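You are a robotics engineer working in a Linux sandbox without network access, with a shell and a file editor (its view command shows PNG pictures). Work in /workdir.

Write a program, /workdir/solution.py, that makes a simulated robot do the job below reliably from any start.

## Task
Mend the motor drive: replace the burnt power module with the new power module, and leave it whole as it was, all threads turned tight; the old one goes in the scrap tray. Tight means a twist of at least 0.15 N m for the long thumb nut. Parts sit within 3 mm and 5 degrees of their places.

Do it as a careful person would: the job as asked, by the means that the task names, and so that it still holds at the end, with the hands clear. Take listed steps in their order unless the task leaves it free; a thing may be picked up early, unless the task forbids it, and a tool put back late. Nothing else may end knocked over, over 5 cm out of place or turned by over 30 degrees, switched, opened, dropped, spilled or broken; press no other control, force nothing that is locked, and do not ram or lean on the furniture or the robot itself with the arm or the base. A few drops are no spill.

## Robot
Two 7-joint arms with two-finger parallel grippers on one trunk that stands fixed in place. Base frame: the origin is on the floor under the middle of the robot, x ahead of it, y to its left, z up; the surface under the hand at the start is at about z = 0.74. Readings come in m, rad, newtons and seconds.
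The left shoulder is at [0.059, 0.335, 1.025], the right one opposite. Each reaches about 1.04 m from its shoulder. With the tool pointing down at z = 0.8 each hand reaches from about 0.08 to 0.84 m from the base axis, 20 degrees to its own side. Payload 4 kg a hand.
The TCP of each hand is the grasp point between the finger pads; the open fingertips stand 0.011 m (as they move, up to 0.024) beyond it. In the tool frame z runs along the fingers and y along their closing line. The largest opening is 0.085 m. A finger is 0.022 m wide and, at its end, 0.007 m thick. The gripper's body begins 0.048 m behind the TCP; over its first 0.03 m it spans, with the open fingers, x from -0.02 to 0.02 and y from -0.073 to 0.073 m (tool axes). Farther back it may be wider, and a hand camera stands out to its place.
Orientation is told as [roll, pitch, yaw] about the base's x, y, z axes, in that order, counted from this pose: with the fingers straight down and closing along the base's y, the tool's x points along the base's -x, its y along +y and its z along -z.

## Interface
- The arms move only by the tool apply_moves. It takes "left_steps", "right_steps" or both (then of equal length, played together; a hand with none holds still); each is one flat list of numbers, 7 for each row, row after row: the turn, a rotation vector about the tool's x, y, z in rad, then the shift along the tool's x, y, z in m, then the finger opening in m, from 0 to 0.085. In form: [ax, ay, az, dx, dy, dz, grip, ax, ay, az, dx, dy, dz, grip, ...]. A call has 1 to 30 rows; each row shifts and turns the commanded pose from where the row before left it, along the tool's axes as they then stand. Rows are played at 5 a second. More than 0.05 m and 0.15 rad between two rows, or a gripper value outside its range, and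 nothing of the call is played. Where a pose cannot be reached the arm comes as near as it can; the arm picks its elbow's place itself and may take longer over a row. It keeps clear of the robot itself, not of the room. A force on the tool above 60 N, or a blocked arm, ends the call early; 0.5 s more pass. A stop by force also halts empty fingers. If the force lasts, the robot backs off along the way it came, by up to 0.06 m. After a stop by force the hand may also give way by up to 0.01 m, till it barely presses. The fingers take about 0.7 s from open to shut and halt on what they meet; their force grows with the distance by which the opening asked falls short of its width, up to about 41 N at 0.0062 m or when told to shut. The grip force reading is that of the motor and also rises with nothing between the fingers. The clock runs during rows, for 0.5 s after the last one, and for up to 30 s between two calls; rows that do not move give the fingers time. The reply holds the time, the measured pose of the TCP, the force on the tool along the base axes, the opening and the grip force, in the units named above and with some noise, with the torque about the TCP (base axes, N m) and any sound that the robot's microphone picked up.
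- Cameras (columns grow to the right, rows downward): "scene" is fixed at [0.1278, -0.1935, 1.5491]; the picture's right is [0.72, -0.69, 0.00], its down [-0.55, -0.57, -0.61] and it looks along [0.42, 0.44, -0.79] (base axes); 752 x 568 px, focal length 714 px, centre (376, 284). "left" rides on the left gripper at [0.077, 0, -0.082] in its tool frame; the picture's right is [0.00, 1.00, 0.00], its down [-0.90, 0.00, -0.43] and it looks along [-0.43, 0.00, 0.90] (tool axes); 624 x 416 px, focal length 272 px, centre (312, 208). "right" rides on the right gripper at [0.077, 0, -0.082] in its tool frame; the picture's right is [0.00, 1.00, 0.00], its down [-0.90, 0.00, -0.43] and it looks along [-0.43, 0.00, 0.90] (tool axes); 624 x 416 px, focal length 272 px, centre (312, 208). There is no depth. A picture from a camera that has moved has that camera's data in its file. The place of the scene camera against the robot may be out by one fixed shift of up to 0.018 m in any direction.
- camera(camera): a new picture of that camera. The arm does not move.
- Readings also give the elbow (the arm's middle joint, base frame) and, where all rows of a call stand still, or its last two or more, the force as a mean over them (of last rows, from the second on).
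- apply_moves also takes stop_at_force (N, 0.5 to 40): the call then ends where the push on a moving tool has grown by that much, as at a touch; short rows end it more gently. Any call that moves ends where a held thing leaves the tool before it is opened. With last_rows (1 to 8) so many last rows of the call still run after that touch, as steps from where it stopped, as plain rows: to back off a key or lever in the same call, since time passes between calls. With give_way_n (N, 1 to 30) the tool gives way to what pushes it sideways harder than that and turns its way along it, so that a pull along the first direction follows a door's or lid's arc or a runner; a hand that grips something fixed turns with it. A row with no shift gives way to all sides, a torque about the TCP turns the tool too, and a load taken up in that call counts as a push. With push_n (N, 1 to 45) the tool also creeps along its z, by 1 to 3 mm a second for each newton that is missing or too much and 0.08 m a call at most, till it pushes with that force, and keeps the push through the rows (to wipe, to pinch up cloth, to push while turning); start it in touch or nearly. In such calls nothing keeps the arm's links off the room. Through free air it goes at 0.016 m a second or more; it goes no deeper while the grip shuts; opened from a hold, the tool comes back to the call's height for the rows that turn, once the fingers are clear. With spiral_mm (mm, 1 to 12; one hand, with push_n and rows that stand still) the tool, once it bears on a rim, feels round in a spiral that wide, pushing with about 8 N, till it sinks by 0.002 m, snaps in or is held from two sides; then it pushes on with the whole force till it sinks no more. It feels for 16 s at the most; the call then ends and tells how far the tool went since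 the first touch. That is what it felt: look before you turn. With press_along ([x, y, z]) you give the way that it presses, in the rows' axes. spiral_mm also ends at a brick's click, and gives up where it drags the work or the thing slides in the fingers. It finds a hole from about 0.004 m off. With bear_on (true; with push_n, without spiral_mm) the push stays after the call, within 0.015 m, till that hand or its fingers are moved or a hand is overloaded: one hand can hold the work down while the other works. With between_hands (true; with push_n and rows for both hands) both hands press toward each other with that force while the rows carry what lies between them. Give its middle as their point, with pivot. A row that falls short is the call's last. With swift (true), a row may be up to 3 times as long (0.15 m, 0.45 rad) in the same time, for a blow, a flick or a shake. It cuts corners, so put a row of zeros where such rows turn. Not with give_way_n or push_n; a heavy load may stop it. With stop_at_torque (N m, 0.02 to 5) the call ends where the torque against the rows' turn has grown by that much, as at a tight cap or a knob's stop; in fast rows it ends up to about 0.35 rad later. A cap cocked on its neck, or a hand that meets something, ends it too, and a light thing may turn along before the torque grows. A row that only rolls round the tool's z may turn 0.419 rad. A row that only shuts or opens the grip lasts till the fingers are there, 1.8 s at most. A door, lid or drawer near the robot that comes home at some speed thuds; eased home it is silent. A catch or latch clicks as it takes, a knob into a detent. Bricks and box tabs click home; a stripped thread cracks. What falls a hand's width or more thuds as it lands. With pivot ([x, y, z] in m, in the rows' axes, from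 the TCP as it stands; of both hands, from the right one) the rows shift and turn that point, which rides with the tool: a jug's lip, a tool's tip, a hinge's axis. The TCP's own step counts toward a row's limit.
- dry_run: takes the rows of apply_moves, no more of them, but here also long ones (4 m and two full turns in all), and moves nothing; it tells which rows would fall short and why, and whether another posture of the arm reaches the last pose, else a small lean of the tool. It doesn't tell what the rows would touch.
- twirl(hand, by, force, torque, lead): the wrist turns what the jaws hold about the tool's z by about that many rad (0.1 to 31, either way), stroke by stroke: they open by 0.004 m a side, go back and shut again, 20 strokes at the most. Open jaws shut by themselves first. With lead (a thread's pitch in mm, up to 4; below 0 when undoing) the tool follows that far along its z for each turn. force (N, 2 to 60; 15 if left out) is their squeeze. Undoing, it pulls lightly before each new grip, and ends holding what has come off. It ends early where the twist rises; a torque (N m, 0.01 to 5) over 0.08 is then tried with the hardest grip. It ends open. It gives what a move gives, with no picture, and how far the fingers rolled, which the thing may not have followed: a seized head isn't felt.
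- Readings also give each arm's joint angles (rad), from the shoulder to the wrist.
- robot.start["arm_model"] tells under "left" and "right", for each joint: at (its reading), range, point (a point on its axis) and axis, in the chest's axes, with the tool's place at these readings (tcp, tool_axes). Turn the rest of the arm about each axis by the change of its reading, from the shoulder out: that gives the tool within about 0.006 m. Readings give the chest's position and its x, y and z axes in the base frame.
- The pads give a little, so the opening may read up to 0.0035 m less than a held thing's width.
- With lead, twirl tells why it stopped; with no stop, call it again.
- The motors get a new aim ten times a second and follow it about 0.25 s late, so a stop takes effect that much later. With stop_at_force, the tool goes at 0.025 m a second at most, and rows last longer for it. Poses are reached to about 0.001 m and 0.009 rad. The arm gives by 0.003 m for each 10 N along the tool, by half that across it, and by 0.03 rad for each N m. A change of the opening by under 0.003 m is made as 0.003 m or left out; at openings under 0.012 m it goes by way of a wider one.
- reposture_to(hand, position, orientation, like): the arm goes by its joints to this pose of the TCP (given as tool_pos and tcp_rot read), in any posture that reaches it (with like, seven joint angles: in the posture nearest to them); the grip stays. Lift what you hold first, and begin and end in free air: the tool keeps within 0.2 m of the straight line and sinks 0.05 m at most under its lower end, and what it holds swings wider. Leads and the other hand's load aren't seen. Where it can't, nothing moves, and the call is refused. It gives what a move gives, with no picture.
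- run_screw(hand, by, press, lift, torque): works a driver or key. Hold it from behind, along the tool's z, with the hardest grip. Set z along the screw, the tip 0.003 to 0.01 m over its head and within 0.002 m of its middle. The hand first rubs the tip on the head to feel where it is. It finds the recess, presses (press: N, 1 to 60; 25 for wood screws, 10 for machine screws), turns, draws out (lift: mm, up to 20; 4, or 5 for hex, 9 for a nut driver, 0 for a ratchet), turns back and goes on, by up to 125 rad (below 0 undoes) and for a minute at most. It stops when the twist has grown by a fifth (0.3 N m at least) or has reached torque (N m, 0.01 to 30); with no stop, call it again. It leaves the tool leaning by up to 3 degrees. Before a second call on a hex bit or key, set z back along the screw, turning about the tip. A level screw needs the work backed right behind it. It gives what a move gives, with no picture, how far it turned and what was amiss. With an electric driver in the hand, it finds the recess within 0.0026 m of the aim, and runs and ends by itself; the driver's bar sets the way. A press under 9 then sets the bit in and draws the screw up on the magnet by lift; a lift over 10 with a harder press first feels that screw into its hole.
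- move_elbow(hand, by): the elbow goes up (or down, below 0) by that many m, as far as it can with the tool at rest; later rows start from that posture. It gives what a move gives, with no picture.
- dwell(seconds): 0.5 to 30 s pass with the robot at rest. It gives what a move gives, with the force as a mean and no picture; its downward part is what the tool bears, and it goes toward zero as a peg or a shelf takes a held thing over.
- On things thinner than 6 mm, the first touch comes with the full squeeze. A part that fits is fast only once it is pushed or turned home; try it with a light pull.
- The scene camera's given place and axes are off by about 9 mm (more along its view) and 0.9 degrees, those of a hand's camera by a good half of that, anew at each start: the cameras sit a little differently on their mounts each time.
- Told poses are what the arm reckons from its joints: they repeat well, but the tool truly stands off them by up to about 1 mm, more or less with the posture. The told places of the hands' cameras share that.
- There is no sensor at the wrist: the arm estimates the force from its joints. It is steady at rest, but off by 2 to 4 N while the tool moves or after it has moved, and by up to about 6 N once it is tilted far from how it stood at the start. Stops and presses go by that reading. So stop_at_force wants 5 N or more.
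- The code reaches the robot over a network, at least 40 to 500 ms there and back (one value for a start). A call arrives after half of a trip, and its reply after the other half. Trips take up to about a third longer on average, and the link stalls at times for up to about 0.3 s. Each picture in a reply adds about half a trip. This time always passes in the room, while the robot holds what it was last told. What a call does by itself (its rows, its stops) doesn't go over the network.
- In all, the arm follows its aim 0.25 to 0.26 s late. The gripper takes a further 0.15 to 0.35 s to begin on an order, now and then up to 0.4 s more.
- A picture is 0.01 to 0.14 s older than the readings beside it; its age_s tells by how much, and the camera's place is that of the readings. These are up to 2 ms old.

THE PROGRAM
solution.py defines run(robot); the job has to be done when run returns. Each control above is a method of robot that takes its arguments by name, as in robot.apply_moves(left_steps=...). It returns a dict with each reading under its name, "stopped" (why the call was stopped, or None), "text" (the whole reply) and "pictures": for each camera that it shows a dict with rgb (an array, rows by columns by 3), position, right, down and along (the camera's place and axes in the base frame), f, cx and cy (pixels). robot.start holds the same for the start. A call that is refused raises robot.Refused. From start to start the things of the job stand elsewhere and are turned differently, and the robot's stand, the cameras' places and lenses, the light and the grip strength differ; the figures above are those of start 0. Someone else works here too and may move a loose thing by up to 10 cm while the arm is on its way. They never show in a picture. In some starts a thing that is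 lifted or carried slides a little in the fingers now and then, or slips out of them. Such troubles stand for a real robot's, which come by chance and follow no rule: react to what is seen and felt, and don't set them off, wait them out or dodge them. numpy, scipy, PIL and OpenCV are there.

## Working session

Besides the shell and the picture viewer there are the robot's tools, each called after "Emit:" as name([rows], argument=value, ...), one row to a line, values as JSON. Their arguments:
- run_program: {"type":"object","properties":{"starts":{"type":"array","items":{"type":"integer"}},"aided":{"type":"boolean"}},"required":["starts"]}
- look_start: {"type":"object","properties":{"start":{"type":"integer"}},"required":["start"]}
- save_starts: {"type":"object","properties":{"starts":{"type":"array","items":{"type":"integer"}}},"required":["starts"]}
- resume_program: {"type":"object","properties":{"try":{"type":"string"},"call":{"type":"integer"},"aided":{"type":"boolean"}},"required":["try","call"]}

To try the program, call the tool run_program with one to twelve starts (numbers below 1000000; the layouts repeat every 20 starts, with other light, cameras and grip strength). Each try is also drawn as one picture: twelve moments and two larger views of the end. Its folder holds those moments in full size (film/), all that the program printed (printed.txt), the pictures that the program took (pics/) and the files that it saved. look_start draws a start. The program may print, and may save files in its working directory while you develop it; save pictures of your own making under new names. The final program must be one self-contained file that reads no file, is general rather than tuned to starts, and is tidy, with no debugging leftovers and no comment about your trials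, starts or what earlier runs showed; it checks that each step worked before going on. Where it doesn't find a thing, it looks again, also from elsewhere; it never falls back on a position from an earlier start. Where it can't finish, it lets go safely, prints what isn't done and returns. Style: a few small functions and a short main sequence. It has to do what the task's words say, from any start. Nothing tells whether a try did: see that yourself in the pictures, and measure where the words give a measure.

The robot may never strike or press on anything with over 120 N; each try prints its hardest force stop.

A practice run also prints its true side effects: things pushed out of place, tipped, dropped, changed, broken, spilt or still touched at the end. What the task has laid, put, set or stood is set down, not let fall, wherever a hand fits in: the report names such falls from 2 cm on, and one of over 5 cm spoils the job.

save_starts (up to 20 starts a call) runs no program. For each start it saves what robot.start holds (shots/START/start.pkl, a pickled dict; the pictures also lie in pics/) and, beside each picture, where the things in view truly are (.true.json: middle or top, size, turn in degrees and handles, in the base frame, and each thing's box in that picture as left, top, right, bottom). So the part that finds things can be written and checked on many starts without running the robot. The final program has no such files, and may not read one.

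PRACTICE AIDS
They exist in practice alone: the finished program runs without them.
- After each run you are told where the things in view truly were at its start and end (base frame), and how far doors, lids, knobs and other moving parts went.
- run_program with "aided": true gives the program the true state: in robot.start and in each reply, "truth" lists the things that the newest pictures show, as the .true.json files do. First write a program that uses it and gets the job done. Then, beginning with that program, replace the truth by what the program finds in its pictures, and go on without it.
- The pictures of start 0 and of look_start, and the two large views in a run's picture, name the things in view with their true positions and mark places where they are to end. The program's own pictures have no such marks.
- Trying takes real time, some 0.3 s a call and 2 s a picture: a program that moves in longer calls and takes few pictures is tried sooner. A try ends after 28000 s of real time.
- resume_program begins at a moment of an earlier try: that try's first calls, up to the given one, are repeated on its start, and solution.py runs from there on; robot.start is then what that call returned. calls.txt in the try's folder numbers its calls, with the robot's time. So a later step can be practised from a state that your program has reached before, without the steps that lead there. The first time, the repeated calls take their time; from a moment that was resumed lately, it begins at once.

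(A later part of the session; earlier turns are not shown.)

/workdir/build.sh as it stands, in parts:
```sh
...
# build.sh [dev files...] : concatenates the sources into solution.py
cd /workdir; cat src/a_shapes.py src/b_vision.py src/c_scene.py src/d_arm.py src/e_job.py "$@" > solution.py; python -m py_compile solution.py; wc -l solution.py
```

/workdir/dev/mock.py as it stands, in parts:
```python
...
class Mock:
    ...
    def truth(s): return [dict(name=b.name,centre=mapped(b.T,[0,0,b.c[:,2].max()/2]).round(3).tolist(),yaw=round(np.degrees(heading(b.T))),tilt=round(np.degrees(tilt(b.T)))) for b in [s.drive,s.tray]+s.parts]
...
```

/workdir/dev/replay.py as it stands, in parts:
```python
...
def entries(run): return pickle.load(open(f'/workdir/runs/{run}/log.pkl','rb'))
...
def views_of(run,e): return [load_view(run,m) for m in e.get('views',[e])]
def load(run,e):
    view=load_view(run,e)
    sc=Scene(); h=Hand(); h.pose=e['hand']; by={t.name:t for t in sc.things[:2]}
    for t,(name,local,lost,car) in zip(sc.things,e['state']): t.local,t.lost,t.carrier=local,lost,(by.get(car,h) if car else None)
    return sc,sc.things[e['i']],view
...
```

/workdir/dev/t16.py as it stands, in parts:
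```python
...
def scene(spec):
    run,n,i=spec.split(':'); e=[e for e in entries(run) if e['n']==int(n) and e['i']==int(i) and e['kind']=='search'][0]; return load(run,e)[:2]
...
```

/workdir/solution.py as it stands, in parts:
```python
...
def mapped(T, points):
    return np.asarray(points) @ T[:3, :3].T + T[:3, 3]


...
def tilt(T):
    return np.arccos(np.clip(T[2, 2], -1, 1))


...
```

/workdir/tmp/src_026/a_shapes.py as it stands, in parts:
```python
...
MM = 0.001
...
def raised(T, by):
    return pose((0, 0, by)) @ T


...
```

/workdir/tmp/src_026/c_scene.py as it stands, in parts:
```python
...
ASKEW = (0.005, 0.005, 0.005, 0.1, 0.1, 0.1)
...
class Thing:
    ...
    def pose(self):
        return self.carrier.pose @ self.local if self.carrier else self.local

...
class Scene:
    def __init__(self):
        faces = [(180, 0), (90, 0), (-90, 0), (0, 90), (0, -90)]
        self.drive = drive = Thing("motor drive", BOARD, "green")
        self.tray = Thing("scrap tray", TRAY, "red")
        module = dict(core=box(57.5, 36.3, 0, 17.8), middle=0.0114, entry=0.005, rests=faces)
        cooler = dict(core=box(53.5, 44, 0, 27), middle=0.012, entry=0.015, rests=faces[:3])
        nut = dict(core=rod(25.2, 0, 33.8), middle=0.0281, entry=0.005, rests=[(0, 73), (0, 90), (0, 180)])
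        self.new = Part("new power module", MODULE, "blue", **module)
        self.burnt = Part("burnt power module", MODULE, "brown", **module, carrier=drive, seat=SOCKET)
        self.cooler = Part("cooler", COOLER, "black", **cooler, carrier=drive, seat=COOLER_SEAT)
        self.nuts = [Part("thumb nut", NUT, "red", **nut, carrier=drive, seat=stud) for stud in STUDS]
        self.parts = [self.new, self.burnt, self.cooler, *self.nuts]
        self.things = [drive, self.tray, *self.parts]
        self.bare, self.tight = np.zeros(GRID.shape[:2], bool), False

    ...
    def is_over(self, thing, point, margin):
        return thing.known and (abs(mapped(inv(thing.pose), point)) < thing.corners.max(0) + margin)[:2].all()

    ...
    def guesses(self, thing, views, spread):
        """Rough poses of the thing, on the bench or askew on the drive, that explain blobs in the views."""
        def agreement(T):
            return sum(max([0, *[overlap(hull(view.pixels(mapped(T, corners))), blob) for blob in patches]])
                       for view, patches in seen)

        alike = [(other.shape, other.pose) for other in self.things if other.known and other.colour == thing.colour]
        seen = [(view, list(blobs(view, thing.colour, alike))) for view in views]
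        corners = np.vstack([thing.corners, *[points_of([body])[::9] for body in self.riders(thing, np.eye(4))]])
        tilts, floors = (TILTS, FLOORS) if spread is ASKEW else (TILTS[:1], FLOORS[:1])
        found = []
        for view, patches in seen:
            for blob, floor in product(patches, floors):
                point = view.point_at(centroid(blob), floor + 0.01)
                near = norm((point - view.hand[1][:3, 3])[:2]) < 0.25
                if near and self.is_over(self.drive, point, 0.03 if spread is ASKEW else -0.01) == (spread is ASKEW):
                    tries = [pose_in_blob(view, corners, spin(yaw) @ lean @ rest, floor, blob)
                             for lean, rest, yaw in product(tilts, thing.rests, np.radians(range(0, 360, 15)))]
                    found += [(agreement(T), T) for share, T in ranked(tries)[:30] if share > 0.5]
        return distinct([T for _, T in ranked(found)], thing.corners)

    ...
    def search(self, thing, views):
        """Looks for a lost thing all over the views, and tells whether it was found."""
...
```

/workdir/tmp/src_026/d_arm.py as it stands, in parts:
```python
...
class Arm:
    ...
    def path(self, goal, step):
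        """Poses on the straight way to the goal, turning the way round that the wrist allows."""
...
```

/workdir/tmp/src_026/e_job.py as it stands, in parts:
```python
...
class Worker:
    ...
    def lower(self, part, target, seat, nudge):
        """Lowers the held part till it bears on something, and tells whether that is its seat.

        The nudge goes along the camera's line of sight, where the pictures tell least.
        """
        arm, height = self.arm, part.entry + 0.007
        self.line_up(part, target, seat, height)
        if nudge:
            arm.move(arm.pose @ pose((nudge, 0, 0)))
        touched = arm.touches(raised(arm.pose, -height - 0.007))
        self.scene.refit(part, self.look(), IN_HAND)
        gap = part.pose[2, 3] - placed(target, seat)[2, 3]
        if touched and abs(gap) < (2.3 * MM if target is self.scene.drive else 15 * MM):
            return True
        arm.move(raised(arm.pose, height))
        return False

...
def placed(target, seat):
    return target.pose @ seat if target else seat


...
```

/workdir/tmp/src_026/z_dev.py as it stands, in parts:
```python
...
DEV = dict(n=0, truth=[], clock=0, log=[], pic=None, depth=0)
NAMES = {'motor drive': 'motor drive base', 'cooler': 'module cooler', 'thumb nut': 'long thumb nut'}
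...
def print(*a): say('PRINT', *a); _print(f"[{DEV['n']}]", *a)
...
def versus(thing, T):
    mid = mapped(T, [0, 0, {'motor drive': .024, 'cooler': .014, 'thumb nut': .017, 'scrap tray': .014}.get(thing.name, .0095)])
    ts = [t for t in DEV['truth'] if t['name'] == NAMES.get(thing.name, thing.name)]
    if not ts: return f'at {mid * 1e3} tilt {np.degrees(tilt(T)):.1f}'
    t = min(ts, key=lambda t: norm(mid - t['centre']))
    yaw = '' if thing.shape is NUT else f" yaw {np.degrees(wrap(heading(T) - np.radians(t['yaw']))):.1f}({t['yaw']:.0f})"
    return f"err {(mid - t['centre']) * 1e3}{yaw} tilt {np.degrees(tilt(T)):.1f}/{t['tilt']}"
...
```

```bash
cd /workdir && ls runs/026_start119/pics/*.png | tail -4; ls runs/026_start116/pics/*.png | awk -F/ '{print $4}' | tr '\n' ' ' | cut -c700-1300; cat dev/replay.py; A=$(ls runs/026_start119/pics/*.png | tail -3); python - <<'E'
import sys,pickle; sys.path.insert(0,'dev')
L=pickle.load(open('runs/026_start116/log.pkl','rb'))
print([ [v['n'] for v in e['views']] for e in L if e['kind']=='search'][-14:])
E
```

```text
runs/026_start119/pics/320_right.png
runs/026_start119/pics/326_right.png
runs/026_start119/pics/328_right.png
runs/026_start119/pics/330_right.png
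150_right.png 152_right.png 156_right.png 159_right.png 161_right.png 163_right.png 168_right.png 170_right.png 172_right.png 176_right.png 178_right.png 180_right.png 184_right.png 189_right.png 191_right.png 193_right.png 199_right.png 201_right.png 203_right.png 207_right.png 209_right.png 211_right.png 215_right.png 220_right.png 222_right.png 224_right.png 229_right.png 231_right.png 236_right.png 238_right.png 240_right.png 244_right.png 246_right.png 252_right.png 254_right.png 256_right.png 260_right.png 262_right.png 264_right.png 268_right.png 270_right.png 272_right.png 277_right.png
"""Replays logged refit/search calls on the real pictures."""
import sys,pickle,json,glob,os; sys.path[:0]=['/workdir']
import solution as S
from solution import *
S.say=lambda *a:None
import builtins; print=builtins.print
def entries(run): return pickle.load(open(f'/workdir/runs/{run}/log.pkl','rb'))
def picture(run,n,side=None):
    fs=sorted(glob.glob(f'/workdir/runs/{run}/pics/*.png'),key=lambda f:int(os.path.basename(f).split('_')[0])); fs=[f for f in fs if 'scene' not in f]
    if not n: return fs[:2]
    cams=[int(l.split()[0]) for l in open(f'/workdir/runs/{run}/calls.txt') if l.split()[-1]=='camera']
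    return [fs[2+cams.index(n)]]
class Hand: pass
def load_view(run,e):
    best=None
    for f in picture(run,e['n']):
        j=json.load(open(f[:-4]+'.json')); j['rgb']=cv2.imread(f)[...,::-1]
        d=norm(np.array(j['position'])-e['hand'][:3,3])
        if best is None or d<best[0]: best=(d,j)
    return View(best[1],(hand_shape(e['width']),e['hand']),e['mount'].copy())
def views_of(run,e): return [load_view(run,m) for m in e.get('views',[e])]
def load(run,e):
    view=load_view(run,e)
    sc=Scene(); h=Hand(); h.pose=e['hand']; by={t.name:t for t in sc.things[:2]}
    for t,(name,local,lost,car) in zip(sc.things,e['state']): t.local,t.lost,t.carrier=local,lost,(by.get(car,h) if car else None)
    return sc,sc.things[e['i']],view
def draw(view,bodies,others=(),K=3,crop=True,gain=1):
    im=cv2.resize(np.uint8(np.clip(view.rgb*gain,0,255)),None,fx=K,fy=K,interpolation=cv2.INTER_CUBIC)
    P,N=view.edges(bodies,others); px=view.pixels(P); off,w=view.matches(px,N,0.7)
    for p,s in zip(px,w): cv2.circle(im,tuple(np.int32((p+.5)*K)),1,(int(255*(1-s)),int(255*s),255*int(s<.2)),-1)
    if crop and len(px):
        lo=np.maximum(np.int32((px.min(0)-15)*K),0); hi=np.int32((px.max(0)+15)*K); im=im[lo[1]:hi[1],lo[0]:hi[0]]
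    return im[...,::-1]
def sheet(ims,out,cols=2,size=(640,480)):
    tiles=[]
    for im in ims:
        s=min(size[0]/im.shape[1],size[1]/im.shape[0]); r=cv2.resize(im,None,fx=s,fy=s,interpolation=cv2.INTER_AREA); t=np.zeros((size[1],size[0],3),np.uint8); t[:r.shape[0],:r.shape[1]]=r[:size[1],:size[0]]; tiles.append(t)
    while len(tiles)%cols: tiles.append(tiles[0]*0)
    cv2.imwrite(out,np.vstack([np.hstack(tiles[i:i+cols]) for i in range(0,len(tiles),cols)]))
if __name__=='__main__':
    ims=[]
    for spec in sys.argv[1:]:
        run,n,i=spec.split(':'); e=[e for e in entries(run) if e['n']==int(n) and e['i']==int(i)][0]; sc,t,v=load(run,e)
        vs=views_of(run,e); S.DEV['truth']=e['truth']
        s,T=sc.examine(t,t.pose,vs,e['args'][0],6) if e['kind']=='follow' else best_of(sc.matches(t,vs)) if t.lost else sc.identify(t,sc.drive.pose@e['args'][0],vs,RESTING,2)
        print(spec,t.name,round(s,2),versus(t,T) if T is not None else '')
        ims+=[draw(v,[(t.shape,T)],sc.around(t),gain=float(os.environ.get('GAIN',1))) if T is not None and not os.environ.get('RAW') else np.uint8(v.rgb)[...,::-1] for v in vs]
    sheet(ims,'/workdir/tmp/r.png',cols=3,size=(420,300))
[[54, 56, 58], [108, 110, 112], [114, 116, 118], [140, 142, 144], [170, 172, 174], [190, 192, 194], [205, 207, 209], [220, 222, 224], [236, 238, 240], [252, 254, 256], [267, 269, 271], [283, 285, 287], [299, 301, 303], [315, 317, 319]]
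```

```bash
cd /workdir && export OMP_NUM_THREADS=1 && ./build.sh src/z_dev.py >/dev/null && RAW=1 python dev/replay.py 026_start119:296:4 026_start116:194:4 2>&1 | tail -3; RAW=1 python dev/replay.py 026_start119:296:4 >/dev/null; cp tmp/r.png tmp/r1.png; RAW=1 python dev/replay.py 026_start116:194:4 > /dev/null; python - <<'E'
import cv2,numpy as np
cv2.imwrite('/workdir/tmp/m.png',np.vstack([cv2.imread('/workdir/tmp/r1.png'),cv2.imread('/workdir/tmp/r.png')]))
E
```

```text
026_start119:296:4 cooler 0.36 err [ 0.9  0.5 -4.5] yaw -179.6(179) tilt 163.4/37
026_start116:194:4 cooler 0.45 err [  0.9   0.6 -23.3] yaw -0.2(-45) tilt 179.0/0
```

View /workdir/tmp/m.png

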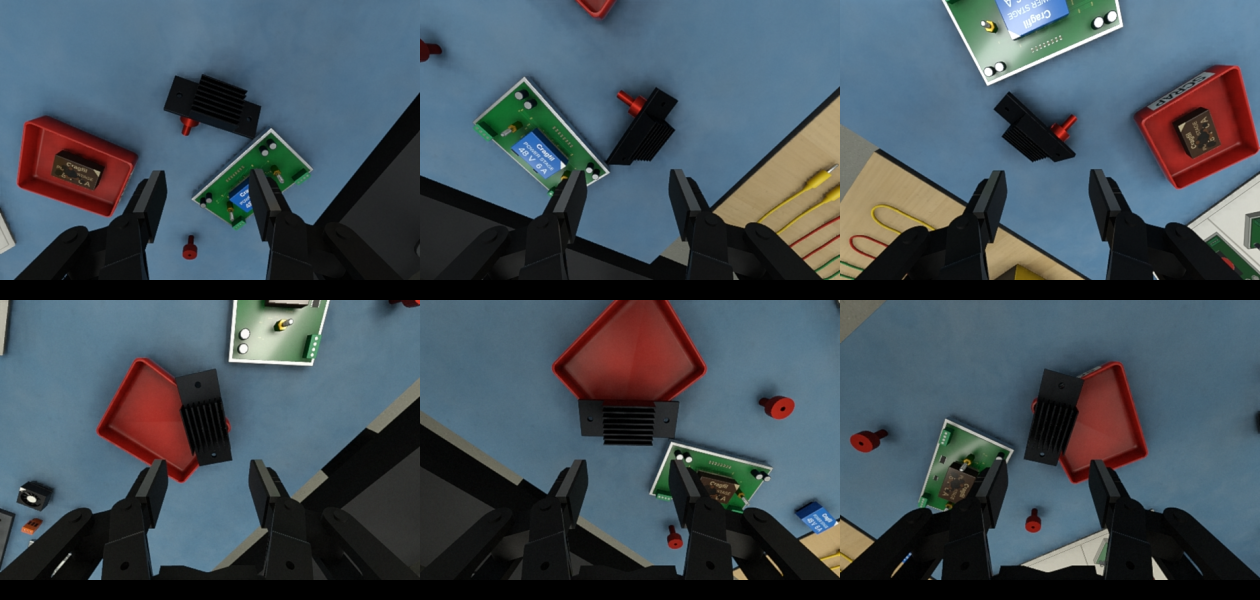

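```bash
cd /workdir && export OMP_NUM_THREADS=1 && cp solution.py tmp/sol_before.py && python - <<'E'
def sub(p,old,new):
    s=open(p).read(); assert s.count(old)==1,(p,old,s.count(old)); open(p,'w').write(s.replace(old,new))
sub('src/c_scene.py','entry=0.015, rests=faces[:3])','entry=0.015, rests=faces[1:3])')
sub('src/c_scene.py','on the bench or askew on the drive, that','on the bench or askew on something, that')
sub('src/c_scene.py','''if near and self.is_over(self.drive, point, 0.03 if spread is ASKEW else -0.01) == (spread is ASKEW):''','''if near and (spread is ASKEW or not self.is_over(self.drive, point, -0.01)):''')
E
./build.sh src/z_dev.py
cat > dev/searches.py <<'E'
"""searches.py out part nparts [filter] : replays the logged searches for parts and compares them with the truth."""
import sys,time; sys.path[:0]=['/workdir/dev']
from replay import *
runs=sorted(os.path.basename(r) for p in ('016','017','018','023','026') for r in glob.glob(f'/workdir/runs/{p}_start*') if os.path.exists(r+'/log.pkl'))
jobs=[]
for run in runs:
    seen=set()
    for e in entries(run):
        if e['kind']=='search' and e['i']>=2 and len(e.get('views',[]))==3:
            name=S.NAMES.get(e['state'][e['i']][0],e['state'][e['i']][0]); ts=[t for t in e['truth'] if t['name']==name]
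            first=e['state'][e['i']][1] is None; key=(name,str(sorted(np.round(t['centre'],2).tolist() for t in ts)),np.round(e['hand'][:3,3],1).tobytes())
            if key not in seen and (not first or run[:3]=='026'): jobs.append((run,e,ts)); seen.add(key)
if len(sys.argv)>4: jobs=[j for j in jobs if re.search(sys.argv[4],f"{j[0]}:{j[1]['n']}:{j[1]['i']}")]
with open(sys.argv[1],'w') as f:
    for run,e,ts in jobs[int(sys.argv[2])::int(sys.argv[3])]:
        sc,t,v=load(run,e); vs=views_of(run,e); S.DEV['truth']=e['truth']; S.DEV['ident']=0; t0=time.process_time()
        for x,m in zip(vs,e['views']): x.meta=m
        found=sc.search(t,vs); verdict='none'
        if found:
            mid=mapped(t.pose,[0,0,{'cooler':.014,'thumb nut':.017}.get(t.name,.0095)]); x=min(ts,key=lambda x:norm(mid-x['centre']),default=None)
            verdict='unknown' if x is None else 'ok' if norm(mid-x['centre'])<.004 and abs(np.degrees(tilt(t.pose))-x['tilt'])<8 else 'WRONG'
        print(f"{run}:{e['n']}:{e['i']} {verdict} {S.DEV['ident']:.2f} {time.process_time()-t0:.0f}s",versus(t,t.pose) if found else [(x['centre'],x['tilt']) for x in ts],file=f,flush=True)
E
python dev/searches.py tmp/s0.txt 0 1 '026_start11[69]:(296|194):4'; cat tmp/s0.txt
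(python dev/searches.py tmp/sA0.txt 0 2 & python dev/searches.py tmp/sA1.txt 1 2; wait); cat tmp/sA?.txt | awk '{print $2}' | sort | uniq -c
```

```text
1269 solution.py
026_start116:194:4 ok 0.60 24s err [1.1 0.6 0.1] yaw -0.2(-45) tilt 0.1/0
026_start119:296:4 ok 0.53 23s err [ 0.6 -0.7  0.3] yaw 0.5(179) tilt 38.9/37
Still running in the background as job /tmp/bash_jobs.1000/1d97b66bea61 (pid 11477).
```

```bash
cd /workdir; sleep 240; wc -l tmp/sA?.txt; cat tmp/sA?.txt | awk '{print $2}' | sort | uniq -c; cat tmp/sA?.txt | grep -v " ok " | sort | cut -c1-170; pgrep -f searches.py
```

```text
  71 tmp/sA0.txt
  70 tmp/sA1.txt
 141 total
      1 WRONG
      9 none
    131 ok
016_start43:76:5 none 0.30 7s [([0.479, 0.076, 0.819], 0), ([0.499, 0.036, 0.796], 0)]
016_start44:480:5 none 0.27 9s [([0.464, -0.003, 0.797], 0), ([0.506, 0.026, 0.757], 0)]
016_start45:130:6 none 0.36 16s [([0.489, 0.009, 0.757], 0), ([0.56, 0.004, 0.801], 0)]
016_start45:94:6 none 0.27 11s [([0.489, 0.009, 0.757], 0), ([0.593, -0.058, 0.801], 0)]
016_start56:247:4 none 0.23 21s [([0.424, -0.027, 0.78], 45)]
016_start56:265:4 none 0.27 17s [([0.424, -0.027, 0.78], 45)]
016_start56:272:4 none 0.38 15s [([0.424, -0.027, 0.78], 45)]
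016_start56:279:4 WRONG 0.42 14s err [-9.7 -7.5 11.7] yaw 6.3(-31) tilt 36.7/45
016_start58:125:4 none 0.20 18s [([0.556, 0.041, 0.765], 39)]
016_start58:131:4 none 0.37 17s [([0.556, 0.041, 0.765], 39)]
11490
11491
```

```bash
cd /workdir && cat tmp/sA?.txt | awk '{print $2}' | sort | uniq -c; cat tmp/sA?.txt | grep -v " ok " | sort | grep -v ^016 | cut -c1-150; pgrep -f searches.py; cat tmp/sA?.txt | grep ":4 " | awk '{split($NF,a,"/"); if (a[2]+0>10 || $2!="ok") print $1,$2,$3,$NF}' | sort | tr '\n' ';' | sed 's/_start/_/g'
```

```text
      1 WRONG
      9 none
    187 ok
11490
11491
016_40:139:4 ok 0.53 28.0/29;016_43:243:4 ok 0.56 46.4/45;016_51:258:4 ok 0.57 18.2/18;016_56:223:4 ok 0.44 45.7/45;016_56:229:4 ok 0.43 47.8/45;016_56:235:4 ok 0.52 46.5/45;016_56:241:4 ok 0.45 47.0/45;016_56:247:4 none 0.23 45)];016_56:253:4 ok 0.48 47.5/45;016_56:265:4 none 0.27 45)];016_56:272:4 none 0.38 45)];016_56:279:4 WRONG 0.42 36.7/45;016_58:119:4 ok 0.46 40.7/39;016_58:125:4 none 0.20 39)];016_58:131:4 none 0.37 39)];017_60:136:4 ok 0.56 21.2/21;017_60:251:4 ok 0.58 21.1/21;017_60:299:4 ok 0.50 30.8/30;017_61:249:4 ok 0.45 55.1/54;017_61:297:4 ok 0.50 29.7/29;017_62:136:4 ok 0.47 42.9/41;017_62:315:4 ok 0.52 21.9/21;017_63:116:4 ok 0.58 30.8/31;017_63:229:4 ok 0.56 31.5/32;017_64:117:4 ok 0.60 21.2/22;017_64:315:4 ok 0.50 36.9/37;017_64:365:4 ok 0.56 15.1/15;017_66:136:4 ok 0.54 37.4/38;017_68:115:4 ok 0.51 46.2/45;017_68:337:4 ok 0.52 11.1/11;017_70:263:4 ok 0.50 47.5/46;017_70:309:4 ok 0.44 77.7/77;
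```

```bash
cd /workdir && export OMP_NUM_THREADS=1 && while pgrep -f searches.py >/dev/null; do sleep 5; done; cat tmp/sA?.txt | awk '{print $2}' | sort | uniq -c; cat tmp/sA?.txt | grep -v " ok " | sort | grep -v ^016 | cut -c1-150; python - <<'E'
def sub(p,old,new):
    s=open(p).read(); assert s.count(old)==1,(p,old,s.count(old)); open(p,'w').write(s.replace(old,new))
sub('src/e_job.py','''        arm, height = self.arm, part.entry + 0.007
''','''        arm, height = self.arm, part.entry + 0.007
        lowest, highest = (-2.3 * MM, 2.3 * MM) if target is self.scene.drive else (-40 * MM, 15 * MM)
''')
sub('src/e_job.py','raised(arm.pose, -height - 0.007))','raised(arm.pose, lowest - 5 * MM - height))')
sub('src/e_job.py','''        gap = part.pose[2, 3] - placed(target, seat)[2, 3]
        if touched and abs(gap) < (2.3 * MM if target is self.scene.drive else 15 * MM):
''','''        if touched and lowest < part.pose[2, 3] - placed(target, seat)[2, 3] < highest:
''')
E
./build.sh src/z_dev.py && M=mock0 python dev/fuzz.py 103 1; ./build.sh src/z_dev.py src/x_chaos.py
```

```text
Still running in the background as job /tmp/bash_jobs.1000/4e8d7f3083e2 (pid 12065).
```

```bash
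sleep 200; cat /tmp/bash_jobs.1000/4e8d7f3083e2/stdout /tmp/bash_jobs.1000/4e8d7f3083e2/stderr; ls /tmp/bash_jobs.1000/4e8d7f3083e2; pgrep -fa "searches|fuzz" | cut -c1-100
```

```text
      1 WRONG
      9 none
    288 ok
1269 solution.py
103 OK span 0.696 calls 668 steps 25 retries 4 short 0
1293 solution.py
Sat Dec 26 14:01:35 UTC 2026
pid
rc
stderr
stdout
waiter
```

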